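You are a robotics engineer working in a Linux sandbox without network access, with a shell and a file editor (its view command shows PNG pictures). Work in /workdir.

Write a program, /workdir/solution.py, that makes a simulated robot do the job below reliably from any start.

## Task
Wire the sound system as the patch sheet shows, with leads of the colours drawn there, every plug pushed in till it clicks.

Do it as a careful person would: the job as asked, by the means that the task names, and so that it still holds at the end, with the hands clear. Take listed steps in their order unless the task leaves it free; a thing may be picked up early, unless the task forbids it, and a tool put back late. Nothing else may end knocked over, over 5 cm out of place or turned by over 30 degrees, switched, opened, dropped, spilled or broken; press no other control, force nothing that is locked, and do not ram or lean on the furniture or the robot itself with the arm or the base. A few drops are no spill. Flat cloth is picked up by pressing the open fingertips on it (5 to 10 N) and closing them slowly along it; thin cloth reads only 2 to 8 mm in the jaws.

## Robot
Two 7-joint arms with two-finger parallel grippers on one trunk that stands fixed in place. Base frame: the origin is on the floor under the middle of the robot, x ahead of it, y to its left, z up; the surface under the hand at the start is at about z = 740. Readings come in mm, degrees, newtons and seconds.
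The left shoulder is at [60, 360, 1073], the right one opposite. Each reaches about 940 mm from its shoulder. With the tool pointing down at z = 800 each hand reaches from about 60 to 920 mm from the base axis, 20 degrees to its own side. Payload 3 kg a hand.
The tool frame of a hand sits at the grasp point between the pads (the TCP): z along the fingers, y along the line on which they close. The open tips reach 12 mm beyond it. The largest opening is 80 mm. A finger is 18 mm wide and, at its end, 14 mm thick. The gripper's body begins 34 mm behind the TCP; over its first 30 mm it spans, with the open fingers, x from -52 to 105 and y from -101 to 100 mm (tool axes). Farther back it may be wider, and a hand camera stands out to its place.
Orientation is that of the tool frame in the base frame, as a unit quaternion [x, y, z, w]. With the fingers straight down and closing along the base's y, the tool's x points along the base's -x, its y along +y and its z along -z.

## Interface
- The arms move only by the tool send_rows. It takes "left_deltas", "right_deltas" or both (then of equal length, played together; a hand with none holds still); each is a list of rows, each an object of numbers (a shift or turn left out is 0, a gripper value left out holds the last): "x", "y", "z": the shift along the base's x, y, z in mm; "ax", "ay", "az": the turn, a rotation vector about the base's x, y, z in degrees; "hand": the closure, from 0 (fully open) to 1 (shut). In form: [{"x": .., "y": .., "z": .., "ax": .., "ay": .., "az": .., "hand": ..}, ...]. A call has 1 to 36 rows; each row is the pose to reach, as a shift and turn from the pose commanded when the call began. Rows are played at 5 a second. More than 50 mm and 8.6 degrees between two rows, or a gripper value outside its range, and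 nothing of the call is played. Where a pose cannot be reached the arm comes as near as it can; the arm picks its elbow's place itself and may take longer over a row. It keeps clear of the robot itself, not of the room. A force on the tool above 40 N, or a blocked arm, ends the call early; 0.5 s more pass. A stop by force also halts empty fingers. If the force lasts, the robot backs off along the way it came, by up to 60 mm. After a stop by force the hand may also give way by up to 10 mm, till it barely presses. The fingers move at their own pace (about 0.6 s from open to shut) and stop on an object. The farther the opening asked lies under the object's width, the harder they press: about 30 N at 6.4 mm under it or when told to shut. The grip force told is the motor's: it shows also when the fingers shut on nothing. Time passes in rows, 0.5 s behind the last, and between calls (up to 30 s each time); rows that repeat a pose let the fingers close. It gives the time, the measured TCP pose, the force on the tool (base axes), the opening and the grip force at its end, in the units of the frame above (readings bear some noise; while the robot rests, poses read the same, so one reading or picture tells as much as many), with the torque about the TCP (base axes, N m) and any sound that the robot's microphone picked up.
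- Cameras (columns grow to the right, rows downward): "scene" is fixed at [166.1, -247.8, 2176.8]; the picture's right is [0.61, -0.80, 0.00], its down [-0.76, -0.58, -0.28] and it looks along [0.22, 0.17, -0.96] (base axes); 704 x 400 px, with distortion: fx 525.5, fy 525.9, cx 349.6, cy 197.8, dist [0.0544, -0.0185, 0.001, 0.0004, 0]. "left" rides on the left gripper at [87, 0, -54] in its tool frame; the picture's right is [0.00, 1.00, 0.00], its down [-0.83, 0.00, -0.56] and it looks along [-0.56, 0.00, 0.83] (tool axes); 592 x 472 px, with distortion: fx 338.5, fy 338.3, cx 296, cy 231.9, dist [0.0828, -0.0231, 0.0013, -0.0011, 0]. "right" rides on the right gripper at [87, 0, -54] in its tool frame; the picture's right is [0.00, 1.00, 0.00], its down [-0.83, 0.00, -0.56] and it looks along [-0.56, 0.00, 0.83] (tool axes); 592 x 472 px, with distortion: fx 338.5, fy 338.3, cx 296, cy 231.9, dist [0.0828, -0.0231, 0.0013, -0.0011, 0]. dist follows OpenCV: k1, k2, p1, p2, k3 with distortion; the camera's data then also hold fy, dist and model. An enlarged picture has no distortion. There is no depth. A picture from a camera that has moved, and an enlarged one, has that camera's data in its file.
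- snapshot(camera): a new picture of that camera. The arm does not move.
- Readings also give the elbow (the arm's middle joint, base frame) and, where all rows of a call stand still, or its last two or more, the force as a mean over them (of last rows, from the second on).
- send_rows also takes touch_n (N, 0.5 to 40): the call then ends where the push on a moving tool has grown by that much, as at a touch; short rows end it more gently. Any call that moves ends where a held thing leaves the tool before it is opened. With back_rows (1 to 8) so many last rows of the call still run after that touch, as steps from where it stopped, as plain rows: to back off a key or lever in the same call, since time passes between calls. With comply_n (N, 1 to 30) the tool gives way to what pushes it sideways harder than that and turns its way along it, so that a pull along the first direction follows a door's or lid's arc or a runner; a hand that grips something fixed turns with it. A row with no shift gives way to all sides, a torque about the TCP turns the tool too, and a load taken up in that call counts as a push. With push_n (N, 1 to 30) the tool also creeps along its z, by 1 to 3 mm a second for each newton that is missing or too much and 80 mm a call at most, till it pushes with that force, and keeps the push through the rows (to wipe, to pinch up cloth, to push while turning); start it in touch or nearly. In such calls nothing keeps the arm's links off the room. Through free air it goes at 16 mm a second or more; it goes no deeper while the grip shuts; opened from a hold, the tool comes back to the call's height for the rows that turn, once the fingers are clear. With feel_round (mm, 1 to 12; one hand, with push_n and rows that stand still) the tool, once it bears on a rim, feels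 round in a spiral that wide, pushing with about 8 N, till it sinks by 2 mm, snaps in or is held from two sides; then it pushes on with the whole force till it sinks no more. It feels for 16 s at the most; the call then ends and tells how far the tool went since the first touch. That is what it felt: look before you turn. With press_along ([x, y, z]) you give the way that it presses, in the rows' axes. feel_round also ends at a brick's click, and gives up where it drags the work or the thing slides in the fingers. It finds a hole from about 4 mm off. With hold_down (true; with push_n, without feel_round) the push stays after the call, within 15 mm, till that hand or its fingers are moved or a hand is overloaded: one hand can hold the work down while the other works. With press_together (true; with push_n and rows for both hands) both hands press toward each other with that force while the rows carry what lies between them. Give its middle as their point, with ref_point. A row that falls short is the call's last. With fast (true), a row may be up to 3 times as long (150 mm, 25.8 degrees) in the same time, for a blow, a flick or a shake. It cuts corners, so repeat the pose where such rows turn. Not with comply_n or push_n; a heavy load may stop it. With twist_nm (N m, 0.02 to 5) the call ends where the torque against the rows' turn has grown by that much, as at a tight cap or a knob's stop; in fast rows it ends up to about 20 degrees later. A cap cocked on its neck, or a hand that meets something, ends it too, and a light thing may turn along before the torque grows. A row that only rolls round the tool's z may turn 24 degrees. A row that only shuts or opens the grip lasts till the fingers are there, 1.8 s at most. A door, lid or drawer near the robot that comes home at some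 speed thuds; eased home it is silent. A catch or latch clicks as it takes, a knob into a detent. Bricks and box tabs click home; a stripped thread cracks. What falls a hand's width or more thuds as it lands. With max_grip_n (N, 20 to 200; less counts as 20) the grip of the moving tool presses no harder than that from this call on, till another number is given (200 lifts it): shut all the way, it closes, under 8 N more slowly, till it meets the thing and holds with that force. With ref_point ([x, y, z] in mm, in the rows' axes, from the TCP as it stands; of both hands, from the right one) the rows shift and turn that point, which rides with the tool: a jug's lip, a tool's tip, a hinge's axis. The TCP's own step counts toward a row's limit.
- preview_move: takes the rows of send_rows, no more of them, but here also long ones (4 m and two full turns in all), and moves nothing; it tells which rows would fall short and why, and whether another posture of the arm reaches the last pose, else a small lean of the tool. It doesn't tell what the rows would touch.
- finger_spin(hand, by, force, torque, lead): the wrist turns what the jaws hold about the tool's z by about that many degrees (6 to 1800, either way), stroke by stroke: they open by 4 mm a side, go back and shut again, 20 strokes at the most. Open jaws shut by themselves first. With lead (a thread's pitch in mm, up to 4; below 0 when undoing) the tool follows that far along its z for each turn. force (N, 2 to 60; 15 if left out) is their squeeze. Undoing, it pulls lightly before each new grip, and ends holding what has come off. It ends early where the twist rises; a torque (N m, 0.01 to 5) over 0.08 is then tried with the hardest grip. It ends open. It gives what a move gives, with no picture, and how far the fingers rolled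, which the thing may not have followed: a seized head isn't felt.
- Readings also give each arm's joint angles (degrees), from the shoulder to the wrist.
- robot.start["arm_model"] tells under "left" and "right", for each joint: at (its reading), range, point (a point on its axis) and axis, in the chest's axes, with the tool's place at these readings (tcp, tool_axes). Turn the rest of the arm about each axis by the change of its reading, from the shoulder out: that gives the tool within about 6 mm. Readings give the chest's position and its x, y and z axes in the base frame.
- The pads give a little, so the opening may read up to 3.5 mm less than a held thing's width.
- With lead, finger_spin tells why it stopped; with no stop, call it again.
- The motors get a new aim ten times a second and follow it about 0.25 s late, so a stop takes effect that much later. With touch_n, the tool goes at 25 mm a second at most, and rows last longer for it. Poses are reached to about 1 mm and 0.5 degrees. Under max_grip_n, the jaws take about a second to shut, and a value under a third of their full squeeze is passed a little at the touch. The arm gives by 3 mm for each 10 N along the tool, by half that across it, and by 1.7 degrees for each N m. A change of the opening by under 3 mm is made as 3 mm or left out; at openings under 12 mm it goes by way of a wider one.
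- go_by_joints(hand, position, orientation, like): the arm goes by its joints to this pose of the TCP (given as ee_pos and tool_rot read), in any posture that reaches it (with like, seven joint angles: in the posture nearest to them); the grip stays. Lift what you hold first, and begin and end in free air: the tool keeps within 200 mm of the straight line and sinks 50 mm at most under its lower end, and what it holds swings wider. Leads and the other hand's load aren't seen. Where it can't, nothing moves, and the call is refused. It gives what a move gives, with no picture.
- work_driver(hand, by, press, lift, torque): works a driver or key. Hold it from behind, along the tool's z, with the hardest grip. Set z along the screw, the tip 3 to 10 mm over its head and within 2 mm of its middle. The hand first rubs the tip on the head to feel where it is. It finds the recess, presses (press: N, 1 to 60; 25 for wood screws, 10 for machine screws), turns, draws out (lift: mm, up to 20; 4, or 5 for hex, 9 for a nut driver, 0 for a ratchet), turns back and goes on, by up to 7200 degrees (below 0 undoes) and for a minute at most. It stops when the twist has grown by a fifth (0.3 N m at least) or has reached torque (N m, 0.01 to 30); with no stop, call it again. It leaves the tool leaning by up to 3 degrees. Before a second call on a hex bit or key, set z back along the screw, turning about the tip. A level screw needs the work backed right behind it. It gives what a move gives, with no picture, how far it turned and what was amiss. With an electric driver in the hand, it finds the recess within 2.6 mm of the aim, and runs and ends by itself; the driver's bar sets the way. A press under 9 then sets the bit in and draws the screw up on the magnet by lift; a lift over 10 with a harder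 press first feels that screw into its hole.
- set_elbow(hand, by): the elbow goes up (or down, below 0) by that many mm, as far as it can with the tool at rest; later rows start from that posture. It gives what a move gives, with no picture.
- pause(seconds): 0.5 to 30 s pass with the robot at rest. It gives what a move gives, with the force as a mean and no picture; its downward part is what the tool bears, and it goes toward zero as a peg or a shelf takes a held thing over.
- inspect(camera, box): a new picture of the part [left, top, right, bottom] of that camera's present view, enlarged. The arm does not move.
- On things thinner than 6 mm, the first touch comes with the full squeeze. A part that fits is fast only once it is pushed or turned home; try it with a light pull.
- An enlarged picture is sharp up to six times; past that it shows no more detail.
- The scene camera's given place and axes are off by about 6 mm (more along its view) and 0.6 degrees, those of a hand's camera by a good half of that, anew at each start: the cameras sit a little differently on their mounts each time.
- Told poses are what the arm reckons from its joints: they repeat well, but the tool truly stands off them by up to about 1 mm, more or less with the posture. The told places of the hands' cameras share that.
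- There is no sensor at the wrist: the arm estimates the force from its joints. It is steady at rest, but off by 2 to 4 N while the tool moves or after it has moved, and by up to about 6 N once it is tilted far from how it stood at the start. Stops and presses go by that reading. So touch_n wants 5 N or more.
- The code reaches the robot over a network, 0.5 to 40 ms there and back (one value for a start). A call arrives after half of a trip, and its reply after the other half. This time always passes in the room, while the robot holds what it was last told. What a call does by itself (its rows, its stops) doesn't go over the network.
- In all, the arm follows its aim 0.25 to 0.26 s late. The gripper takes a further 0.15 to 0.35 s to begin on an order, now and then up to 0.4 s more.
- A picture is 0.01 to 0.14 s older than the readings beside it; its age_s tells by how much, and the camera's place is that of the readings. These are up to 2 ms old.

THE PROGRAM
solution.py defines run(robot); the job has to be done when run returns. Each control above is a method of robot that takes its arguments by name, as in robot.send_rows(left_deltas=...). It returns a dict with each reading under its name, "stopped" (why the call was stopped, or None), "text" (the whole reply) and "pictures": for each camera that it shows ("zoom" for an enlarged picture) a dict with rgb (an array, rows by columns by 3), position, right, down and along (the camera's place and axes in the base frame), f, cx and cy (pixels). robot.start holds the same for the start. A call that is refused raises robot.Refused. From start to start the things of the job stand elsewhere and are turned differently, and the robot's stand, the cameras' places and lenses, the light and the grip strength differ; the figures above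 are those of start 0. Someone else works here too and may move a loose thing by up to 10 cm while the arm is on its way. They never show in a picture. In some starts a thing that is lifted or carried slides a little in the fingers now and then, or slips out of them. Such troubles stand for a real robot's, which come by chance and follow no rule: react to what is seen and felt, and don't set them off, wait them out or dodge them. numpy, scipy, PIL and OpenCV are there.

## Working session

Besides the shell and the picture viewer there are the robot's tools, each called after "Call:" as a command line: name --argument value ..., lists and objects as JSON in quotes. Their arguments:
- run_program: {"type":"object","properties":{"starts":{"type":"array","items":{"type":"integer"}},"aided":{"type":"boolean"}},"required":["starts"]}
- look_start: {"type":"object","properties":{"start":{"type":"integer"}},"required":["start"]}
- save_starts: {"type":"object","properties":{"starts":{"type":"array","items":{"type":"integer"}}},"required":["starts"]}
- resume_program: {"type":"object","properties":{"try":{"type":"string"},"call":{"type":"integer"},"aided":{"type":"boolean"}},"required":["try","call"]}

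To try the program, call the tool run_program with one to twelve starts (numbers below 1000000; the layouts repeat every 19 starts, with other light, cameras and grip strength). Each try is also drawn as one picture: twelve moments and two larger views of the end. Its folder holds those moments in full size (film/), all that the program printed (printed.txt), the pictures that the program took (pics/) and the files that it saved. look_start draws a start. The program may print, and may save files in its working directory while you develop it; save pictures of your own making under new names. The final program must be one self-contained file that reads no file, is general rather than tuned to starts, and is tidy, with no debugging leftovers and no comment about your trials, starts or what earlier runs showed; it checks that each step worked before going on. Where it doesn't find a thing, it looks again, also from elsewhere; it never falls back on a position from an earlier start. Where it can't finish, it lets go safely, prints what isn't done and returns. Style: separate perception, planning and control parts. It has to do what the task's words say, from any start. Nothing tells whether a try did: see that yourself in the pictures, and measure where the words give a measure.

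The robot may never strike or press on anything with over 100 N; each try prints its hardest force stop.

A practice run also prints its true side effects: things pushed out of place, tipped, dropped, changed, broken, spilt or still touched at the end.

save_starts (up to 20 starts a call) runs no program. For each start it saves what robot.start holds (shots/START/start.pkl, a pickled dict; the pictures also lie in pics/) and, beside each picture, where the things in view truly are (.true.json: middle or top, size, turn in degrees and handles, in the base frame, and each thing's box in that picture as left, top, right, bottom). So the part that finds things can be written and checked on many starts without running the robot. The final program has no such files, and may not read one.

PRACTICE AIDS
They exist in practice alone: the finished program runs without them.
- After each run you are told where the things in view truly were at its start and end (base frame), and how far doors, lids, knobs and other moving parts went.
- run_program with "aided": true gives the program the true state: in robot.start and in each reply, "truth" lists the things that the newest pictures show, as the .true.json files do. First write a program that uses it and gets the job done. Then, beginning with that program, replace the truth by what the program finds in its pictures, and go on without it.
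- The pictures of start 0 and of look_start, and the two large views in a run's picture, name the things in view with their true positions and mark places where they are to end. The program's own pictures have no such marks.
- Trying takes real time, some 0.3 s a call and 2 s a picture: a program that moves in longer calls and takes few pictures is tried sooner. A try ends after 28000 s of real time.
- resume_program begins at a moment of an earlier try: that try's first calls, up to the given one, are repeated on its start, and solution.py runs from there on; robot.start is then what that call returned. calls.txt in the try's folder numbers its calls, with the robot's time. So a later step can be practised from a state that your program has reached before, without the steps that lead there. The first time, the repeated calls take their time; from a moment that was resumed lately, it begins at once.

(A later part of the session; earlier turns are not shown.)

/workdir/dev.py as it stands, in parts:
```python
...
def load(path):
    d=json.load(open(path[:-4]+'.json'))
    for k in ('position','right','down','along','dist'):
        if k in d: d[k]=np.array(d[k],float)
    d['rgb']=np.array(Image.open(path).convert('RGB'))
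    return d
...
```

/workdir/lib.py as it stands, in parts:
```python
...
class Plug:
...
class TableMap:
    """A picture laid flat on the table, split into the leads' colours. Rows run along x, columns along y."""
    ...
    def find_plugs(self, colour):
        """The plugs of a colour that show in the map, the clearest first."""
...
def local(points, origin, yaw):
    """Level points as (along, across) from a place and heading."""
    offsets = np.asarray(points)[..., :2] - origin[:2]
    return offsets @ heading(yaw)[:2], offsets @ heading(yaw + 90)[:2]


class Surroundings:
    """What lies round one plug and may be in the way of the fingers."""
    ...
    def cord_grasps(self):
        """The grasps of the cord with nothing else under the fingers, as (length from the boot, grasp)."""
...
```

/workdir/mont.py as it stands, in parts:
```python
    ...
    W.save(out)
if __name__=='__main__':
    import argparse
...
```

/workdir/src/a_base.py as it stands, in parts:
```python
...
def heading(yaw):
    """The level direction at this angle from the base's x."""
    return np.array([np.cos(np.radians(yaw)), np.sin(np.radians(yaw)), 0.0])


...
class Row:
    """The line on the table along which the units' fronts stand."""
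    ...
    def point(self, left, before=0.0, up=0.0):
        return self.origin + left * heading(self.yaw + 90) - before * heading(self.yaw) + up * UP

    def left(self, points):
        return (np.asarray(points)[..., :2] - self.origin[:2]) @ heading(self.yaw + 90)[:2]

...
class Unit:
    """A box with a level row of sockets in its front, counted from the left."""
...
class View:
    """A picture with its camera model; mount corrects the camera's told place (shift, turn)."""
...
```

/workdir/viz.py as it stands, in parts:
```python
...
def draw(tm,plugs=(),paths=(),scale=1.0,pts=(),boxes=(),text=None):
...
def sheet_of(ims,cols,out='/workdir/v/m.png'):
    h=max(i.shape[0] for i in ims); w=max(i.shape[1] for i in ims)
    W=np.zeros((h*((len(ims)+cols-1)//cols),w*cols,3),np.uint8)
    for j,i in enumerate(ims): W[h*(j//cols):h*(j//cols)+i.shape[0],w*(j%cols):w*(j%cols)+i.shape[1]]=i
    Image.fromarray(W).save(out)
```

```bash
cd /workdir && grep -v '^   t' runs/008_start0/log.txt | cut -c1-330
```

```text
sheet [143, 158, 484, 361] [None, Sheet(counts=[3, 6, 3, 3], hues=[140.78860473632812, 46.943572998046875, 266.83099365234375], links=[Link(colour=0, ends=((0, 1), (1, 0))), Link(colour=0, ends=((0, 2), (1, 1))), Link(colour=1, ends=((1, 2), (2, 0))), Link(colour=1, ends=((1, 3), (2, 1))), Link(colour=2, ends=((1, 4), (3, 1))), 
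adjust
  56
  56
  0.31011268904497535
  {'left': array([ 2.59, -1.58, -6.04,  0.09,  0.  , -0.02]), 'right': array([-0.72,  2.01,  5.07, -0.07, -0.38,  0.08])}
  Unit(middle=array([640.05, 251.34, 784.33]), yaw=np.float64(-0.017291657030701568), count=3, pitch=np.float64(44.98910001890185))
  Unit(middle=array([640.21,  16.45, 784.33]), yaw=np.float64(0.0815761407939565), count=6, pitch=np.float64(44.98910001890185))
  Unit(middle=array([ 640.47, -218.66,  784.33]), yaw=np.float64(-0.021787877566636325), count=3, pitch=np.float64(44.98910001890185))
  Unit(middle=array([ 640.65, -388.54,  784.33]), yaw=np.float64(0.13853792908523765), count=3, pitch=np.float64(44.98910001890185))
SCAN 1 0 None [(532, 282, 5, 1.45), (518, 214, 8, 1.43), (505, 107, -12, 1.42), (498, 171, -14, 1.41)] {(0, 1): (12.3, 416), (0, 3): (14.4, 400), (1, 2): (16.3, 436), (3, 2): (14.4, 416)} -> [[0, 1], [3, 2]] 26.6
STEP 0 (1, 0) left [518. 214. 746.] 8 0.36
locate (1, 0) [0, 1, 2, 3] [-0.6  0.4  0. ] 0.1
CLOSE 2 [(array([0.6, 0.4]), np.float64(0.0), 1.5)]
GRASP 0.0 Grasp(position=array([516.32, 214.12, 754.5 ]), yaw=np.float64(8.0), tilt=12, opening=28, along=-2)
HELD 3 [-0.7  0.4  0.2] {'size': [16.0, 16.0, 74.0], 'yaw': -90.0, 'tilt': 88, 'foot_top_z': [775.0, 793.0]}
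PUSH (1, 0) True True [ 2.4 -0.7  2. ]
SCAN 4 0 (1, 0) [(640, 122, 0, 1.0), (506, 107, -12, 1.44), (544, 294, 34, 1.43), (516, 168, -8, 1.43)] {(0, 2): (13.8, 432), (3, 0): (16.7, 372), (1, 2): (19.6, 300), (1, 3): (11.6, 416)} -> [[0, 2], [1, 3]] 26.4
STEP 0 (0, 1) left [544. 294. 746.] 34 0.31
locate (0, 1) [0, 1, 2] [-0.1  0.2  0. ] -0.0
CLOSE 5 [(array([-0.9, -0. ]), np.float64(-0.8), 1.5)]
GRASP 0.0 Grasp(position=array([541.79, 293.31, 754.5 ]), yaw=np.float64(33.19999999999999), tilt=12, opening=28, along=-2)
HELD 6 [-0.8  0.5  0.3] {'size': [16.0, 16.0, 74.0], 'yaw': -89.0, 'tilt': 90, 'foot_top_z': [774.0, 793.0]}
PUSH (0, 1) True True [ 3.1 -1.5  2.2]
SCAN 7 0 None [(504, 107, -11, 1.44), (521, 170, -18, 1.43)] {(1, 0): (13.0, 416)} -> [[1, 0]] 13.0
STEP 0 (1, 1) left [504. 107. 746.] -11 0.25
locate (1, 1) [1, 2, 3, 4] [0.8 0.6 0. ] 0.1
CLOSE 8 [(array([1.2, 0.1]), np.float64(1.6), 1.5)]
GRASP 62.71999999999999 Grasp(position=array([507.41, 107.15, 754.5 ]), yaw=np.float64(-15.200000000000045), tilt=12, opening=23, along=2)
FETCH (Grasp(position=array([421.47, 121.94, 752.5 ]), yaw=-10.500000000000085, tilt=4.0, opening=14.0, along=0.0), Grasp(position=array([391.49, 101.9 , 752.5 ]), yaw=-10.500000000000085, tilt=4.0, opening=14.0, along=0.0))
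SCAN 9 0 None [(522, 168, -14, 1.43), (479, 86, -16, 1.42)] {(0, 1): (12.5, 416)} -> [[0, 1]] 12.5
STEP 0 (0, 2) left [522. 168. 746.] -14 0.3
locate (0, 2) [0, 2] [ 2.1 -0.2  0. ] 1.5
CLOSE 10 [(array([-2.8,  1.5]), np.float64(-1.6), 1.5)]
GRASP 0.0 Grasp(position=array([517.34, 170.36, 754.5 ]), yaw=np.float64(-15.600000000000023), tilt=12, opening=28, along=-2)
HELD 11 [1.7 0.  0.4] {'size': [16.0, 16.0, 74.0], 'yaw': -89.0, 'tilt': 90, 'foot_top_z': [775.0, 792.0]}
PUSH (0, 2) True True [-1.7 -0.5  2.1]
SCAN 12 0 (0, 2) [(643, 211, 1, 1.0), (491, 71, -51, 1.45)] {(1, 0): (10.8, 432)} -> [[1, 0]] 10.8
STEP 0 (1, 1) left [491.  71. 746.] -51 0.31
locate (1, 1) [1, 2, 3, 4] [-0.1 -0.1  0. ] 0.1
CLOSE 13 [(array([0.3, 1.2]), np.float64(1.6), 1.48)]
GRASP 0.0 Grasp(position=array([489.68,  73.43, 754.5 ]), yaw=np.float64(-49.19999999999999), tilt=12, opening=28, along=-2)
HELD 14 [ 0.4 -0.8 -0.4] {'size': [16.0, 16.0, 74.0], 'yaw': -91.0, 'tilt': 91, 'foot_top_z': [774.0, 793.0]}
PUSH (1, 1) True True [ 0.8 -1.5  2.2]
SCAN 15 1 None [(550, -181, 3, 1.5), (542, -115, 2, 1.5), (544, 7, 29, 1.5), (570, -56, 25, 1.5)] {(1, 0): (4.7, 420), (0, 2): (15.0, 468), (0, 3): (9.9, 460), (2, 1): (7.9, 376), (2, 3): (2.8, 420)} -> [[1, 0], [2, 3]] 7.5
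STEP 1 (1, 3) left [544.   7. 746.] 29 0.39
locate (1, 3) [2, 3, 4, 5] [-0.  -0.3  0. ] 0.1
CLOSE 16 [(array([-0.5,  0. ]), np.float64(-0.8), 1.5)]
GRASP 0.0 Grasp(position=array([541.79,   6.03, 754.5 ]), yaw=np.float64(28.0), tilt=12, opening=28, along=-2)
HELD 17 [-1.5 -0.2  0. ] {'size': [16.0, 16.0, 74.0], 'yaw': -90.0, 'tilt': 90, 'foot_top_z': [776.0, 793.0]}
PUSH (1, 3) False True [-15.4  -2.1  -0.8]
SCAN 18 1 (1, 3) [(641, 2, 0, 1.0), (542, -113, 0, 1.5), (550, -182, 2, 1.5), (594, -58, 13, 1.5)] {(0, 3): (12.3, 456), (2, 1): (4.8, 416)} -> [[0, 3], [2, 1]] 17.3
STEP 1 (2, 1) right [594. -58. 746.] 13 0.3
locate (2, 1) [0, 1, 2] [ 0.2 -0.2  0. ] -0.0
CLOSE 19 [(array([0. , 0.8]), np.float64(2.4), 1.5)]
GRASP 0.0 Grasp(position=array([589.25, -59.  , 754.5 ]), yaw=np.float64(15.599999999999994), tilt=12, opening=28, along=-5)
HELD 20 [-1.   0.6 -0.8] {'size': [16.0, 16.0, 74.0], 'yaw': -90.0, 'tilt': 89, 'foot_top_z': [775.0, 791.0]}
PUSH (2, 1) True True [ 0.3 -1.2  2.6]
SCAN 21 1 None [(541, -112, 0, 1.5), (549, -180, 5, 1.5)] {(1, 0): (4.2, 416)} -> [[1, 0]] 4.2
STEP 1 (2, 0) right [ 549. -180.  746.] 5 0.32
locate (2, 0) [0, 2] [0.3 0.3 0. ] -0.0
CLOSE 22 [(array([ 1.2, -1. ]), np.float64(-0.8), 1.5)]
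GRASP 23.519999999999996 Grasp(position=array([ 552.6 , -180.53,  754.5 ]), yaw=np.float64(10.0), tilt=12, opening=23, along=2)
FETCH (Grasp(position=array([ 335.23, -159.25,  752.5 ]), yaw=-89.80412872759496, tilt=4.0, opening=14.0, along=0.0), Grasp(position=array([335.11, -79.25, 752.5 ]), yaw=-89.80412872759496, tilt=4.0, opening=14.0, along=0.0))
SCAN 23 1 None [(542, -113, 0, 1.5), (550, -181, 0, 1.5)] {(1, 0): (5.6, 416)} -> [[1, 0]] 5.6
STEP 1 (2, 0) right [ 550. -181.  746.] 0 0.33
CLOSE 24 [(array([-0.2,  1.1]), np.float64(3.6), 1.5)]
GRASP 24.99 Grasp(position=array([ 552.24, -179.96,  754.5 ]), yaw=np.float64(10.0), tilt=12, opening=23, along=2)
FETCH (Grasp(position=array([ 335.77, -156.92,  752.5 ]), yaw=88.83325655980815, tilt=4.0, opening=14.0, along=0.0), Grasp(position=array([335.65, -76.92, 752.5 ]), yaw=88.83325655980815, tilt=4.0, opening=14.0, along=0.0))
SCAN 25 1 None [(540, -99, -19, 1.5), (539, -173, -17, 1.5)] {(0, 1): (4.1, 416)} -> [[0, 1]] 4.1
STEP 1 (1, 2) left [540. -99. 746.] -19 0.38
locate (1, 2) [2, 4, 5] [ 0.8 -0.5  0. ] 0.1
CLOSE 26 [(array([ 1.7, -0.9]), np.float64(-0.8), 1.5)]
GRASP 0.0 Grasp(position=array([539.54, -99.18, 754.5 ]), yaw=np.float64(-20.0), tilt=12, opening=28, along=-2)
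HELD 27 [-0.2  0.1  0.7] {'size': [16.0, 16.0, 74.0], 'yaw': -90.0, 'tilt': 91, 'foot_top_z': [775.0, 792.0]}
PUSH (1, 2) False True [-17.5  -1.2  -0.9]
SCAN 28 1 (1, 2) [(642, 49, 0, 1.0), (619, 46, 1, 1.5)] {} -> [] 50.0
SCAN 29 1 (1, 2) [(646, 38, 0, 1.0), (619, -10, -4, 1.5)] {} -> [] 50.0
SCAN 30 1 (1, 2) [(644, 71, 0, 1.0), (575, -188, -24, 1.5)] {(0, 1): (7.3, 424)} -> [[0, 1]] 7.3
STEP 1 (2, 0) right [ 575. -188.  746.] -24 0.52
locate (2, 0) [0, 2] [-0.4 -0.2  0. ] -0.0
CLOSE 31 [(array([ 0.7, -1. ]), np.float64(1.6), 1.5)]
GRASP 145.04 Grasp(position=array([ 574.09, -187.88,  754.5 ]), yaw=np.float64(-16.0), tilt=12, opening=23, along=-2)
FETCH (Grasp(position=array([490.9 ,  -0.38, 752.5 ]), yaw=31.831179377645924, tilt=4.0, opening=14.0, along=0.0), Grasp(position=array([430.79,  79.53, 752.5 ]), yaw=76.83117937764592, tilt=4.0, opening=14.0, along=0.0))
SCAN 32 1 (1, 2) [(642, 51, 0, 1.0), (576, -189, -23, 1.5)] {(0, 1): (8.1, 412)} -> [[0, 1]] 8.1
STEP 1 (2, 0) right [ 576. -189.  746.] -23 0.52
CLOSE 33 [(array([-0.4, -1.1]), np.float64(-0.8), 1.5)]
GRASP 149.45 Grasp(position=array([ 573.84, -188.87,  754.5 ]), yaw=np.float64(-24.0), tilt=12, opening=28, along=-2)
FETCH None
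SCAN 34 1 (1, 2) [(642, 51, 0, 1.0), (575, -188, -22, 1.5)] {(0, 1): (7.6, 412)} -> [[0, 1]] 7.6
STEP 1 (2, 0) right [ 575. -188.  746.] -22 0.51
CLOSE 35 [(array([ 1.3, -0.3]), np.float64(0.4), 1.5)]
GRASP 150.42999999999998 Grasp(position=array([ 574.89, -187.99,  754.5 ]), yaw=np.float64(-22.0), tilt=12, opening=28, along=-2)
FETCH None
SCAN 36 1 (1, 2) [(642, 51, 0, 1.0), (576, -188, -24, 1.5)] {(0, 1): (7.8, 412)} -> [[0, 1]] 7.8
STEP 1 (2, 0) right [ 576. -188.  746.] -24 0.53
CLOSE 37 [(array([-0.1, -1. ]), np.float64(0.0), 1.5)]
GRASP 146.99999999999997 Grasp(position=array([ 574.24, -188.27,  754.5 ]), yaw=np.float64(-24.0), tilt=12, opening=28, along=-2)
FETCH (Grasp(position=array([ 477.25, -150.  ,  752.5 ]), yaw=-22.33501706986621, tilt=4.0, opening=14.0, along=0.0), Grasp(position=array([447.14, -70.05, 752.5 ]), yaw=-22.33501706986621, tilt=4.0, opening=14.0, along=0.0))
SCAN 38 1 (1, 2) [(643, 50, 0, 1.0), (575, -183, -25, 1.49)] {(0, 1): (8.3, 408)} -> [[0, 1]] 8.3
STEP 1 (2, 0) right [ 575. -183.  746.] -25 0.54
CLOSE 39 [(array([-0.8, -0.3]), np.float64(-1.2), 1.5)]
GRASP 147.98 Grasp(position=array([ 572.75, -182.82,  754.5 ]), yaw=np.float64(-26.0), tilt=12, opening=28, along=-2)
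FETCH (Grasp(position=array([428.31, -73.3 , 752.5 ]), yaw=-94.41842385920616, tilt=4.0, opening=14.0, along=0.0), Grasp(position=array([338.17,  26.57, 752.5 ]), yaw=-49.41842385920616, tilt=4.0, opening=14.0, along=0.0))
SCAN 40 1 (1, 2) [(643, 50, 0, 1.0), (515, 54, 54, 1.49)] {} -> [] 50.0
SCAN 41 1 (1, 2) [(647, 37, 0, 1.0), (621, 33, 4, 1.5)] {} -> [] 50.0
SCAN 42 1 (1, 2) [(644, 71, 0, 1.0), (574, -181, -27, 1.5)] {(0, 1): (12.0, 436)} -> [[0, 1]] 12.0
STEP 1 (2, 0) right [ 574. -181.  746.] -27 0.56
CLOSE 43 [(array([ 1.3, -1. ]), np.float64(-1.2), 1.5)]
GRASP 6.859999999999999 Grasp(position=array([ 568.36, -178.3 ,  754.5 ]), yaw=np.float64(-22.0), tilt=12, opening=23, along=-8)
HELD 44 [0.6 0.3 0. ] {'size': [16.0, 16.0, 74.0], 'yaw': -90.0, 'tilt': 89, 'foot_top_z': [773.0, 791.0]}
PUSH (2, 0) True True [-0.3 -1.2  1.7]
SCAN 45 2 None [(555, -488, 0, 1.49), (491, -229, -68, 1.49), (553, -420, 0, 1.49), (433, -264, -54, 1.48)] {(0, 2): (2.8, 416), (3, 1): (8.2, 420)} -> [[0, 2], [3, 1]] 11.0
STEP 2 (1, 5) right [ 553. -420.  746.] 0 0.37
locate (1, 5) [4, 5] [ 0.7 -0.5  0. ] 0.1
CLOSE 46 [(array([ 1.5, -2. ]), np.float64(0.0), 1.5)]
GRASP 0.0 Grasp(position=array([ 552.58, -421.56,  754.5 ]), yaw=np.float64(0.0), tilt=12, opening=28, along=-2)
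HELD 47 [ 33.8 -77.4   2.6] {'size': [16.0, 16.0, 74.0], 'yaw': -90.0, 'tilt': 90, 'foot_top_z': [778.0, 795.0]}
PUSH (1, 5) True True [ 0.4 -1.4  2.1]
SCAN 48 2 (1, 5) [(643, -76, 0, 1.0), (523, -382, -59, 1.49), (490, -229, -68, 1.48), (448, -253, -57, 1.39)] {(1, 0): (7.2, 448), (0, 2): (19.4, 248), (3, 0): (12.8, 296), (2, 1): (15.2, 340), (3, 2): (8.1, 416)} -> [[1, 0], [3, 2]] 16.2
STEP 2 (3, 2) right [ 523. -382.  746.] -59 0.65
locate (3, 2) [0, 1, 2] [ 0.3 -0.3  0. ] 0.1
CLOSE 49 [(array([ 0.6, -0.3]), np.float64(0.0), 1.5)]
GRASP 0.0 Grasp(position=array([ 522.22, -380.84,  754.5 ]), yaw=np.float64(-58.80000000000001), tilt=12, opening=28, along=-2)
HELD 50 [ 33.2 214.8   2.6] {'size': [16.0, 16.0, 74.0], 'yaw': -91.0, 'tilt': 90, 'foot_top_z': [778.0, 795.0]}
PUSH (3, 2) True True [-0.7 -1.7  2.2]
SCAN 51 2 None [(450, -251, -53, 1.46), (491, -228, -64, 1.29)] {(0, 1): (7.7, 420)} -> [[0, 1]] 7.7
STEP 2 (1, 4) left [ 491. -228.  746.] -64 0.64
locate (1, 4) [4] [-0.9  0.9  0. ] 0.1
CLOSE 52 [(array([-0.7, -2. ]), np.float64(-7.2), 1.28)]
GRASP 125.92999999999998 Grasp(position=array([ 491.09, -232.07,  754.5 ]), yaw=np.float64(-83.19999999999999), tilt=12, opening=28, along=2)
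FETCH (Grasp(position=array([ 459.5 , -155.69,  752.5 ]), yaw=-66.11659321065973, tilt=4.0, opening=14.0, along=0.0), Grasp(position=array([ 369.64, -255.82,  752.5 ]), yaw=-36.11659321065973, tilt=4.0, opening=14.0, along=0.0))
SCAN 53 2 None [(368, -313, -96, 1.49), (401, -317, -84, 1.48)] {(0, 1): (9.8, 420)} -> [[0, 1]] 9.8
STEP 2 (1, 4) left [ 401. -317.  746.] -84 0.77
CLOSE 54 [(array([ 0.3, -1.3]), np.float64(0.4), 1.5)]
GRASP 54.38999999999999 Grasp(position=array([ 401.1 , -320.13,  754.5 ]), yaw=np.float64(-77.60000000000002), tilt=12, opening=23, along=2)
FETCH (Grasp(position=array([ 395.65, -278.37,  752.5 ]), yaw=-83.09999999999962, tilt=4.0, opening=14.0, along=0.0), Grasp(position=array([ 425.71, -318.32,  752.5 ]), yaw=-23.099999999999625, tilt=4.0, opening=14.0, along=0.0))
SCAN 55 2 None [(361, -313, -94, 1.49), (432, -333, -72, 1.48)] {(1, 0): (9.5, 420)} -> [[1, 0]] 9.5
STEP 2 (1, 4) right [ 432. -333.  746.] -72 0.82
locate (1, 4) [4] [ 0.7 -0.9  0. ] 0.1
CLOSE 56 [(array([ 0.5, -0.1]), np.float64(1.6), 1.5)]
GRASP 0.0 Grasp(position=array([ 432.3, -331.1,  754.5]), yaw=np.float64(-70.0), tilt=12, opening=28, along=-2)
HELD 57 [2.7 0.6 1.2] {'size': [16.0, 16.0, 74.0], 'yaw': -90.0, 'tilt': 91, 'foot_top_z': [776.0, 794.0]}
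PUSH (1, 4) True True [-2.7 -1.2  1.5]
SCAN 58 2 (1, 4) [(643, -37, 0, 1.0), (370, -257, -94, 1.5)] {(0, 1): (12.3, 436)} -> [[0, 1]] 12.3
STEP 2 (3, 1) right [ 370. -257.  746.] -94 1.11
locate (3, 1) [0, 1] [-0.5 -0.8  0. ] 0.1
CLOSE 59 [(array([0.8, 1.5]), np.float64(0.0), 1.5)]
GRASP 0.0 Grasp(position=array([ 370.46, -253.55,  754.5 ]), yaw=np.float64(-82.0), tilt=12, opening=28, along=-2)
HELD 60 [3.6 0.4 0.1] {'size': [16.0, 16.0, 74.0], 'yaw': -90.0, 'tilt': 92, 'foot_top_z': [774.0, 795.0]}
PUSH (3, 1) True True [-2.6 -0.8  2.3]
All leads are wired.
SUMMARY {'STEP': 22, 'SCAN': 26, 'FETCH': 10, 'PUSH': 12, 'snap': 10, 'stopped in': 23} real 1206
```

View /workdir/runs/008_start0/film.png

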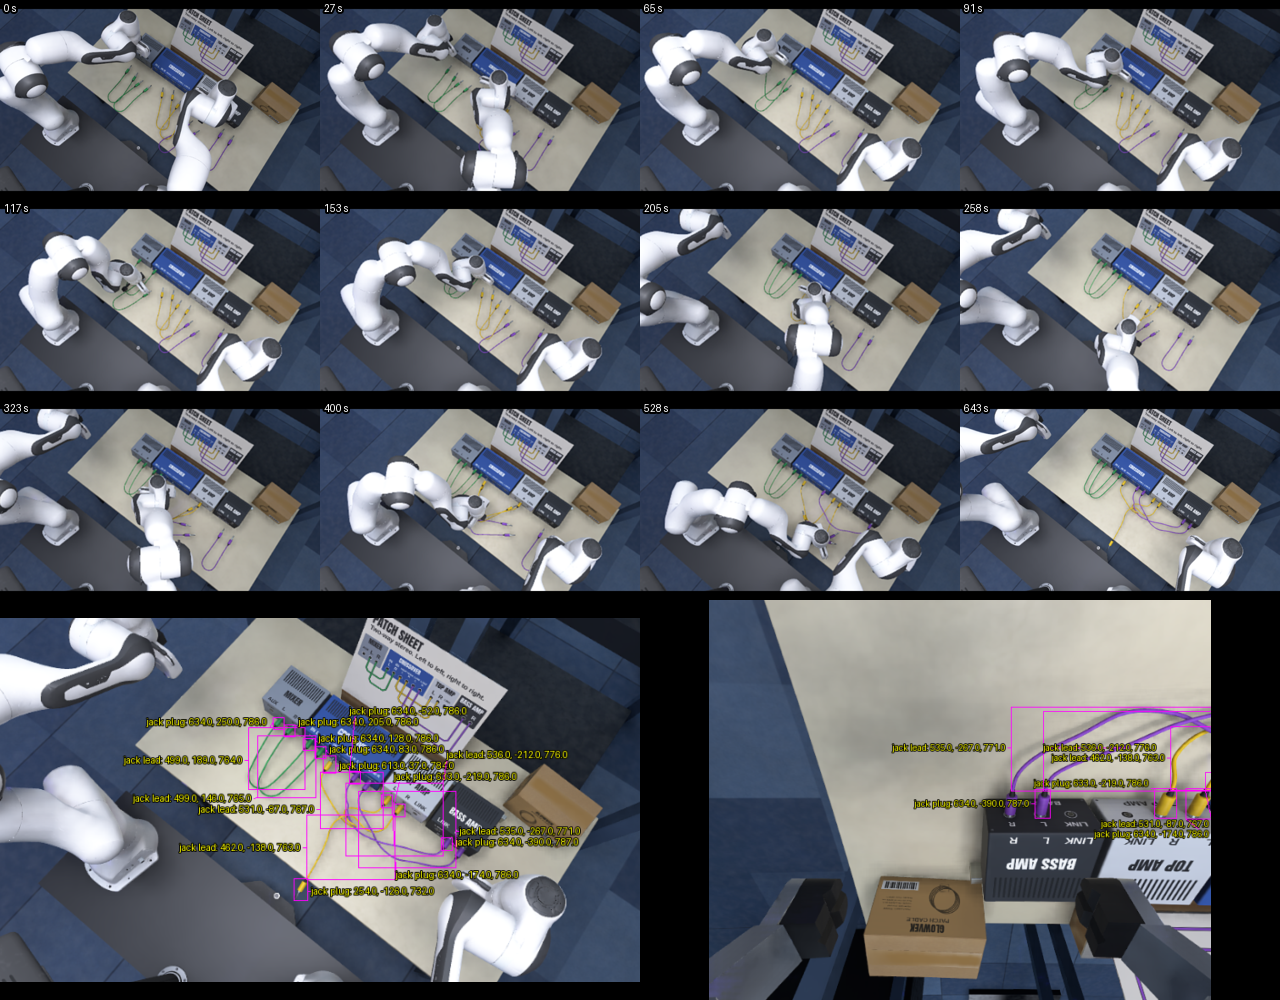

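```bash
cd /workdir && grep -n -B8 -A3 'PUSH (1, [23])' runs/008_start0/log.txt | cut -c1-420; grep -n 'stopped in' runs/008_start0/log.txt | grep -v 'sank and' | cut -c1-400
```

```text
134-   t168.4 l n2 [541.8   6.  796.5] e[ 0.9 -0.1  0.8] r[-0.1 -0.1 -0.1] F[-0.9, -0.7, 0.4] w28.0 j[31, 33, 6, 118, -31, 27, 91]  ['stops so far: 1, the hardest at 40 N']
135-   t170.7 l n9 [541.8   6.  754.5] e[ 0.2 -0.  -0.2] r[-0.1 -0.1 -0.1] F[-0.3, -0.8, 0.6] w28.0 j[33, 39, 3, 116, -33, 24, 94] {'touch_n': 9.0} ['stops so far: 1, the hardest at 40 N']
136-   t172.0 l n1 [541.8   6.  754.5] e[ 0.3 -0.  -0.4] r[-0.1 -0.1 -0.1] F[-0.2, -0.7, 0.3] w14.8 j[33, 39, 3, 116, -33, 24, 94]  ['stops so far: 1, the hardest at 40 N']
137-   t174.5 l n8 [567.4  -5.6 822. ] e[ 0.7 -0.2 -0.6] r[0.1 0.1 0.2] F[0.2, -3.4, -0.7] w14.8 j[23, 33, 12, 116, -32, 26, 62]  ['stops so far: 1, the hardest at 40 N']
138-   t175.8 l n4 [584.4  -5.6 790.4] e[ 0.1 -0.2 -0.3] r[0.1 0.1 0.2] F[-1.2, -1.6, -0.3] w14.4 j[24, 38, 11, 111, -33, 24, 62]  ['stops so far: 1, the hardest at 40 N']
139-HELD 17 [-1.5 -0.2  0. ] {'size': [16.0, 16.0, 74.0], 'yaw': -90.0, 'tilt': 90, 'foot_top_z': [776.0, 793.0]}
140-   t180.4 l n4 [584.4  -5.6 790.4] e[17.9 -1.3 -0.3] r[0.2 0.2 0.1] F[-1.2, -4.0, 1.7] w14.8 j[23, 40, 11, 108, -32, 26, 59] {'push_n': 25.0, 'feel_round': 4.0} ['the left tool went since the first touch: [10.8, -0.6, -0.1]', 'stops so far: 1, the hardest at 40 N', 'stopped in row 4 (left hand): it sank and bears again, or is held from two sides; the commanded pose']
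141-   t181.7 l n4 [602.3  -6.9 790.1] e[ 1.7 -0.7 -0.5] r[0.2 0.6 0.1] F[-30.7, 4.2, 6.7] w14.8 j[23, 41, 11, 107, -31, 27, 58] {'push_n': 30.0} ['stops so far: 1, the hardest at 40 N']
142:PUSH (1, 3) False True [-15.4  -2.1  -0.8]
143-   t183.5 l n1 [604.   -7.6 789.6] e[-0.2  0.3  0.5] r[0.1 0.1 0.1] F[0.1, -1.2, 0.8] w24.8 j[23, 41, 11, 107, -31, 27, 58]  ['stops so far: 1, the hardest at 40 N']
144-   t184.2 l n1 [601.   -7.6 814.6] e[9.5 0.6 0.2] r[ 0.  -0.6 -0. ] F[-0.8, -2.0, -0.4] w24.8 j[22, 38, 12, 107, -30, 28, 57]  ['stops so far: 1, the hardest at 40 N']
145-   t185.1 l n2 [610.5  -7.  872. ] e[ 1.2  0.5 -0.2] r[-0.  -0.   0.1] F[-0.6, -2.5, -0.1] w24.8 j[20, 32, 15, 108, -27, 34, 54]  ['stops so far: 1, the hardest at 40 N']
--
212-   t286.7 l n2 [539.5 -99.2 796.5] e[-0.2 -0.  -0.5] r[ 0.3  0.1 -0.4] F[-0.2, -3.2, 0.8] w28.0 j[36, 40, 7, 107, -24, 24, 42]  ['stops so far: 2, the hardest at 40 N']
213-   t289.0 l n9 [539.5 -99.2 754.5] e[-0.  -0.5 -0.6] r[ 0.3  0.1 -0.4] F[-1.0, -2.3, 0.7] w28.0 j[38, 45, 5, 105, -25, 20, 43] {'touch_n': 9.0} ['stops so far: 2, the hardest at 40 N']
214-   t290.1 l n1 [539.5 -99.2 754.5] e[-0.  -0.5 -0.6] r[ 0.3  0.1 -0.4] F[-0.8, -2.5, 0.8] w14.4 j[38, 45, 5, 105, -25, 20, 43]  ['stops so far: 2, the hardest at 40 N']
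215-   t292.5 l n9 [568.1  38.9 822. ] e[-0.7 -0.5 -0.1] r[ 0.1 -0.2 -0.2] F[-0.1, -1.3, -0.8] w14.4 j[32, 29, 0, 122, -20, 19, 50]  ['stops so far: 2, the hardest at 40 N']
216-   t293.8 l n4 [585.1  39.  790.2] e[ 0.1 -0.1 -1. ] r[ 0.2 -0.2 -0.2] F[-0.8, -1.5, 1.3] w14.4 j[31, 35, 0, 118, -20, 18, 50]  ['stops so far: 2, the hardest at 40 N']
217-HELD 27 [-0.2  0.1  0.7] {'size': [16.0, 16.0, 74.0], 'yaw': -90.0, 'tilt': 91, 'foot_top_z': [775.0, 792.0]}
218-   t297.6 l n4 [585.1  39.  790.2] e[17.1 -0.9 -0.4] r[ 0.8  0.1 -0.5] F[-1.3, -0.8, 1.3] w14.8 j[30, 37, 0, 114, -20, 20, 48] {'push_n': 25.0, 'feel_round': 4.0} ['the left tool went since the first touch: [10.1, -0.3, 0.2]', 'stops so far: 2, the hardest at 40 N', 'stopped in row 4 (left hand): it sank and bears again, or is held from two sides; the commanded pose']
219-   t298.9 l n4 [602.2  38.1 789.8] e[ 0.4 -0.3 -0.5] r[0.4 0.7 0.3] F[-29.9, 2.8, 7.4] w14.8 j[30, 37, 0, 114, -19, 21, 48] {'push_n': 30.0} ['stops so far: 2, the hardest at 40 N']
220:PUSH (1, 2) False True [-17.5  -1.2  -0.9]
221-   t300.9 l n1 [602.6  37.8 789.3] e[-0.1  0.1  0.6] r[-0.1 -0.   0.1] F[-1.2, -3.0, 1.4] w24.8 j[30, 37, 0, 114, -19, 21, 48]  ['stops so far: 2, the hardest at 40 N']
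222-   t301.6 l n1 [599.6  37.8 814.3] e[ 9.4 -0.3 -1. ] r[-0.7 -0.3 -0.1] F[-0.2, -2.6, -0.3] w24.8 j[29, 34, 1, 114, -18, 23, 46]  ['stops so far: 2, the hardest at 40 N']
223-   t302.6 l n2 [609.   37.5 872. ] e[0.3 0.3 0.5] r[-0.  -0.1  0.1] F[0.4, -2.3, -0.3] w24.8 j[28, 27, 3, 115, -16, 29, 44]  ['stops so far: 2, the hardest at 40 N']
79:   t98.3 l n9 [421.5 121.9 752.5] e[0.  0.5 0.5] r[0.  0.1 0.2] F[-0.7, -1.8, 0.0] w14.4 j[8, 27, 16, 144, -54, 10, 65] {'touch_n': 9.0} ['stops so far: 1, the hardest at 40 N', 'stopped in row 9 (left hand): the force on the tool passed its limit at 40 N (the readings are from ']
181:   t238.7 l n9 [ 335.2 -159.2  752.5] e[ 1.1 -0.2  4.3] r[-0.2  0.3  0. ] F[0.5, -2.0, 3.0] w14.0 j[40, 40, 19, 118, -25, 23, -12] {'touch_n': 9.0} ['stops so far: 1, the hardest at 40 N', 'stopped in row 9 (left hand): the force on the tool changed by as much as was asked; the commanded p']
195:   t261.6 r n9 [ 335.8 -156.9  752.5] e[0.8 0.1 0.5] r[-0.   0.4  0.2] F[-1.8, -1.9, 0.3] w13.6 j[24, 20, 15, 162, 23, -4, -74] {'touch_n': 9.0} ['stops so far: 2, the hardest at 40 N', 'stopped in row 9 (right hand): the force on the tool passed its limit at 40 N (the readings are from']
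241:   t326.1 r n9 [490.9  -0.4 752.5] e[1.2 0.3 8.5] r[-0.2 -0.5  0.3] F[0.9, -0.9, 3.3] w13.6 j[45, 34, -4, 125, 4, 17, 5] {'touch_n': 9.0} ['stops so far: 2, the hardest at 40 N', 'stopped in row 9 (right hand): the force on the tool changed by as much as was asked; the commanded ']
253:   t338.2 r n9 [ 573.8 -188.9  754.5] e[-1.3 -0.6 18.1] r[ 0.   0.3 -0.1] F[-3.6, 1.5, 1.3] w28.0 j[38, 31, -17, 133, 0, 9, 48] {'touch_n': 9.0} ['stops so far: 2, the hardest at 40 N', 'stopped in row 7 (right hand): the force on the tool changed by as much as was asked; the commanded ']
265:   t350.9 r n9 [ 574.9 -188.   754.5] e[1.1 0.3 7.4] r[ 0.  -0.4 -0. ] F[-0.8, -1.0, 3.4] w27.6 j[39, 34, -17, 132, 5, 7, 43] {'touch_n': 9.0} ['stops so far: 2, the hardest at 40 N', 'stopped in row 9 (right hand): the force on the tool changed by as much as was asked; the commanded ']
281:   t371.6 l n20 [447.1 -70.  761.5] e[ 27.3 -67.6   2.9] r[-0.4 -0.5 -0.2] F[4.3, -5.1, 0.7] w4.4 j[38, 44, 12, 105, -21, 29, 42] {'touch_n': 10.0} ['stops so far: 2, the hardest at 40 N', 'stopped in row 7 (left hand): the force on the tool changed by as much as was asked; the commanded p']
298:   t396.1 l n9 [428.3 -73.3 752.5] e[-1.7  1.2  0.3] r[ 0.5 -0.1  0. ] F[-0.3, -2.7, 0.2] w14.0 j[37, 36, 10, 122, -11, 20, -39] {'touch_n': 9.0} ['stops so far: 2, the hardest at 40 N', 'stopped in row 9 (left hand): the force on the tool changed by as much as was asked; the commanded p']
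300:   t399.4 l n29 [338.2  26.6 761.5] e[ 79.6 -87.9   2.1] r[ -0.3  -0.4 -36.8] F[5.1, -5.3, -1.5] w4.0 j[39, 33, 9, 127, -8, 17, -32] {'touch_n': 10.0} ['stops so far: 2, the hardest at 40 N', 'stopped in row 8 (left hand): the force on the tool changed by as much as was asked; the commanded p']
381:   t520.1 l n9 [ 459.5 -155.7  752.5] e[-2.3  2.6  0.5] r[0.  0.  0.2] F[-1.0, -1.9, 1.1] w14.4 j[38, 46, 14, 104, -18, 28, -2] {'touch_n': 9.0} ['stops so far: 2, the hardest at 40 N', 'stopped in row 9 (left hand): the force on the tool changed by as much as was asked; the commanded p']
400:   t555.0 l n9 [ 395.7 -278.4  752.5] e[-1.  -0.4  0.2] r[ 0.1 -0.1 -0.2] F[-0.7, -2.9, 2.0] w14.0 j[50, 56, 14, 84, -17, 39, -12] {'touch_n': 9.0} ['stops so far: 3, the hardest at 40 N', 'stopped in row 9 (left hand): the force on the tool passed its limit at 40 N (the readings are from ']
457:SUMMARY {'STEP': 22, 'SCAN': 26, 'FETCH': 10, 'PUSH': 12, 'snap': 10, 'stopped in': 23} real 1206
```

```bash
cd /workdir && grep -v '^   t' runs/008_start5/log.txt | cut -c1-300 | head -64
```

```text
sheet [161, 149, 522, 360] [None, Sheet(counts=[3, 6, 3, 3], hues=[140.0187225341797, 46.64207458496094, 266.2402648925781], links=[Link(colour=0, ends=((0, 1), (1, 0))), Link(colour=0, ends=((0, 2), (1, 1))), Link(colour=1, ends=((1, 2), (2, 0))), Link(colour=1, ends=((1, 3), (2, 1))), Link(colour=
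adjust
  54
  54
  0.1686513099827162
  {'left': array([ 1.34,  2.31,  2.66,  0.18, -0.25, -0.02]), 'right': array([ 4.33,  0.23, 13.35,  0.04,  0.19, -0.03])}
  Unit(middle=array([634.03, 406.25, 785.34]), yaw=np.float64(-0.9506196509418854), count=3, pitch=np.float64(44.99512290842442))
  Unit(middle=array([641.06, 165.62, 785.34]), yaw=np.float64(0.029372911832203835), count=6, pitch=np.float64(44.99512290842442))
  Unit(middle=array([641.28, -69.42, 785.34]), yaw=np.float64(0.06994616491383558), count=3, pitch=np.float64(44.99512290842442))
  Unit(middle=array([ 637.81, -248.35,  785.34]), yaw=np.float64(-2.5560865202605214), count=3, pitch=np.float64(44.99512290842442))
SCAN 1 0 None [(569, 231, 24, 1.45), (542, 294, 24, 1.41), (499, 424, 21, 1.39), (522, 360, 21, 1.38)] {(0, 1): (42.5, 416), (2, 3): (48.8, 416)} -> [[0, 1], [2, 3]] 91.3
STEP 0 (0, 1) left [542. 294. 746.] 24 0.33
locate (0, 1) [0, 1, 2] [ 0.2 -0.2  0. ] -1.0
CLOSE 2 [(array([0.9, 0.5]), np.float64(0.8), 1.5)]
GRASP 0.0 Grasp(position=array([541.37, 293.49, 754.5 ]), yaw=np.float64(24.80000000000001), tilt=12, opening=28, along=-2)
HELD 3 [-2.8 -0.6 -0.1] {'size': [16.0, 16.0, 74.0], 'yaw': -91.0, 'tilt': 90, 'foot_top_z': [777.0, 794.0]}
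PUSH (0, 1) True True [11.6 -1.5  0.7]
SCAN 4 0 (0, 1) [(635, 415, -1, 1.0), (499, 423, 21, 1.43), (575, 237, -29, 1.43), (522, 360, 20, 1.38)] {(0, 2): (24.0, 428), (0, 3): (28.1, 360), (1, 2): (29.9, 296), (1, 3): (30.7, 224)} -> [[0, 2], [1, 3]] 54.8
STEP 0 (1, 0) left [575. 237. 746.] -29 0.3
locate (1, 0) [0, 1, 2, 3] [-0. -0.  0.] 0.0
CLOSE 5 [(array([0.3, 0.8]), np.float64(1.2), 1.5)]
GRASP 0.0 Grasp(position=array([573.91, 238.51, 754.5 ]), yaw=np.float64(-28.0), tilt=12, opening=28, along=-2)
HELD 6 [-3.1 -0.2 -0.1] {'size': [16.0, 16.0, 74.0], 'yaw': -91.0, 'tilt': 90, 'foot_top_z': [777.0, 794.0]}
PUSH (1, 0) True True [4.6 0.3 0.8]
SCAN 7 0 None [(522, 360, 20, 1.38), (498, 423, 21, 1.38)] {(1, 0): (50.2, 416)} -> [] 50.0
SCAN 8 0 None [(523, 360, 20, 1.41), (499, 424, 20, 1.4)] {(1, 0): (50.9, 416)} -> [] 50.0
SCAN 9 0 None [(499, 425, 22, 1.49), (523, 361, 22, 1.47)] {(1, 0): (10.7, 420)} -> [[1, 0]] 10.7
STEP 0 (1, 1) left [523. 361. 746.] 22 0.44
locate (1, 1) [1, 2, 3, 4] [0.2 0.4 0. ] 0.0
CLOSE 10 [(array([-0.1, -0.5]), np.float64(-2.0), 1.5)]
GRASP 0.0 Grasp(position=array([521.37, 359.37, 754.5 ]), yaw=np.float64(20.0), tilt=12, opening=28, along=-2)
HELD 11 [-3.3 -0.8  0.1] {'size': [16.0, 16.0, 74.0], 'yaw': -90.0, 'tilt': 90, 'foot_top_z': [777.0, 793.0]}
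PUSH (1, 1) True True [ 4.6 -0.1  0.9]
SCAN 12 0 (1, 1) [(643, 223, 0, 1.0), (514, 438, 47, 1.38)] {(1, 0): (39.2, 436)} -> [[1, 0]] 39.2
STEP 0 (0, 2) left [514. 438. 746.] 47 0.43
locate (0, 2) [0, 2] [ 8.6 -1.8  0. ] -0.1
CLOSE 13 [(array([-0.1, -0.6]), np.float64(-0.4), 1.5)]
GRASP 0.0 Grasp(position=array([512.21, 435.52, 754.5 ]), yaw=np.float64(46.80000000000001), tilt=12, opening=28, along=-2)
HELD 14 [-1.4 -0.3 -0.1] {'size': [16.0, 16.0, 74.0], 'yaw': -90.0, 'tilt': 90, 'foot_top_z': [776.0, 794.0]}
PUSH (0, 2) True True [ 1.9 -0.1  0.8]
SCAN 15 1 None [(528, 82, 0, 1.5), (524, 130, 41, 1.5), (563, -35, -3, 1.5), (559, 33, 6, 1.5)] {(1, 0): (3.2, 420), (0, 2): (6.1, 408), (3, 0): (4.6, 416), (1, 2): (4.0, 420), (1, 3): (6.0, 428), (3, 2): (3.2, 420)} -> [[1, 0], [3, 2]] 6.4
STEP 1 (1, 2) left [559.  33. 746.] 6 0.17
locate (1, 2) [2, 3, 4, 5] [ 0.2 -0.4  0. ] 0.0
CLOSE 16 [(array([ 1.2, -0.4]), np.float64(-1.6), 1.5)]
GRASP 0.0 Grasp(position=array([558.3 ,  32.62, 754.5 ]), yaw=np.float64(4.0), tilt=12, opening=28, along=-2)
HELD 17 [-3.3 -0.2  0.3] {'size': [16.0, 16.0, 74.0], 'yaw': -90.0, 'tilt': 91, 'foot_top_z': [776.0, 794.0]}
PUSH (1, 2) True True [4.1 0.1 0.7]
SCAN 18 1 (1, 2) [(643, 200, 0, 1.0), (523, 80, -22, 1.49), (524, 136, 16, 1.49), (574, -31, -40, 1.49)] {(1, 0): (13.6, 320), (2, 0): (13.4, 344), (3, 0): (4.6, 440), (2, 1): (3.5, 416), (3, 1): (14.9, 508), (2, 3): (15.1, 532)} -> [[3, 0], [2, 1]] 8.6
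STEP 1 (2, 0) left [574. -31. 746.] -40 0.43
locate (2, 0) [0, 1, 2] [ 0.2 -0.1  0. ] 0.1
CLOSE 19 [(array([-0.1,  0.5]), np.float64(0.0), 1.5)]
GRASP 0.0 Grasp(position=array([572.41, -29.16, 754.5 ]), yaw=np.float64(-28.0), tilt=12, opening=28, along=-2)
HELD 20 [-2.3 -0.6  0.2] {'size': [16.0, 16.0, 74.0], 'yaw': -91.0, 'tilt': 89, 'foot_top_z': [776.0, 794.0]}
PUSH (2, 0) True True [3.9 0.1 0.8]
SCAN 21 1 None [(524, 136, 17, 1.5), (523, 81, -20, 1.49)] {(0, 1): (3.6, 416)} -> [[0, 1]] 3.6
STEP 1 (2, 1) right [524. 136. 746.] 17 0.45
locate (2, 1) [1, 2] [0.3 0.3 0. ] 0.1
CLOSE 22 [(array([-0.1,  0.5]), np.float64(-0.8), 1.5)]
GRASP 103.87999999999998 Grasp(position=array([525.64, 136.63, 754.5 ]), yaw=np.float64(10.0), tilt=12, opening=23, along=2)
FETCH (Grasp(position=array([408.06, 100.38, 752.5 ]), yaw=19.30000000000001, tilt=4.0, opening=14.0, along=0.0), Grasp(position=array([348.03, 160.35, 752.5 ]), yaw=19.30000000000001, tilt=4.0, opening=14.0, along=0.0))
SCAN 23 1 None [(470, 170, 13, 1.5)] {} -> [] 50.0
SCAN 24 1 None [(471, 170, 13, 1.5)] {} -> [] 50.0
SCAN 25 1 None [(471, 171, 14, 1.49)] {} -> [] 50.0
SCAN 26 1 None [(471, 170, 11, 1.5)] {} -> [] 50.0
```

```bash
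cd /workdir && cat > rp.py <<'EOF'
import pickle,glob,sys
from viz import *
np.set_printoptions(precision=2,suppress=True,linewidth=200)
class S: pass
def get(run,n):
    f=glob.glob(f'/workdir/runs/{run}/d{n:03d}_*.pkl')[0] if isinstance(n,int) else n
    d=pickle.load(open(f,'rb')); s=S(); s.__dict__.update(d); s.kind=f.split('_')[-1][:-4]; s.f=f
    s.units=[Unit(*u) for u in d['units']]; s.row=Row(*d['row']); s.view=View(d['picture'],d['mount'])
    return s
def table_of(s):
    if s.kind=='close':
        return TableMap(s.view,s.hues,s.units,s.plug[0]-85*heading(s.row.yaw),(400,440),0.7)
    return TableMap(s.view,s.hues,s.units,s.row.point(s.row.left(s.view.position),220),(480,800),1.0)
def show(run,n,scale=1.0):
    s=get(run,n)
    if s.kind in('held','seat','lift'): 
        im=np.ascontiguousarray(s.view.rgb[::-1,::-1]); cv2.putText(im,f'{run} {n}',(3,14),0,.45,(255,255,0),1); return im
    tm=table_of(s); P=[p for c in range(3) for p in tm.find_plugs(c)]
    if s.kind=='scan': return draw(tm,P,[l[1] for l in s.leads],scale*0.8,text=f'{run} {n}')
    if s.kind=='close':
        p=min([p for p in P if p.colour==s.colour],key=lambda p:np.linalg.norm(p.position-s.plug[0]))
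        near=Surroundings(tm,p,s.path,[q for q in P if q is not p],s.units,s.plugged)
        a=near.points; al,ac=local(a,p.position,p.yaw); a=a[(abs(al-15)<45)&(abs(ac)<35)]
        G=list(near.cord_grasps())
        boxes=[Plug(g.position,g.yaw,0).point([-3,3,3,-3],[-3,-3,3,3]) for _,g in G]
        return draw(tm,[p],[s.path],scale*1.3,pts=[a],boxes=boxes,text=f'{run} {n}')
    return draw(tm,P,[],scale*0.8,text=f'{run} {n}')
if __name__=='__main__':
    ims=[];run=None
    for a in sys.argv[1:]:
        if '_' in a: run=a
        else: ims.append(show(run,int(a)))
    sheet_of(ims,3 if len(ims)>4 else 2)
EOF
python3 rp.py 008_start0 8 22 24 31 39 43 52 54 008_start5 22 23 7 18
```

```text
(no output)
```

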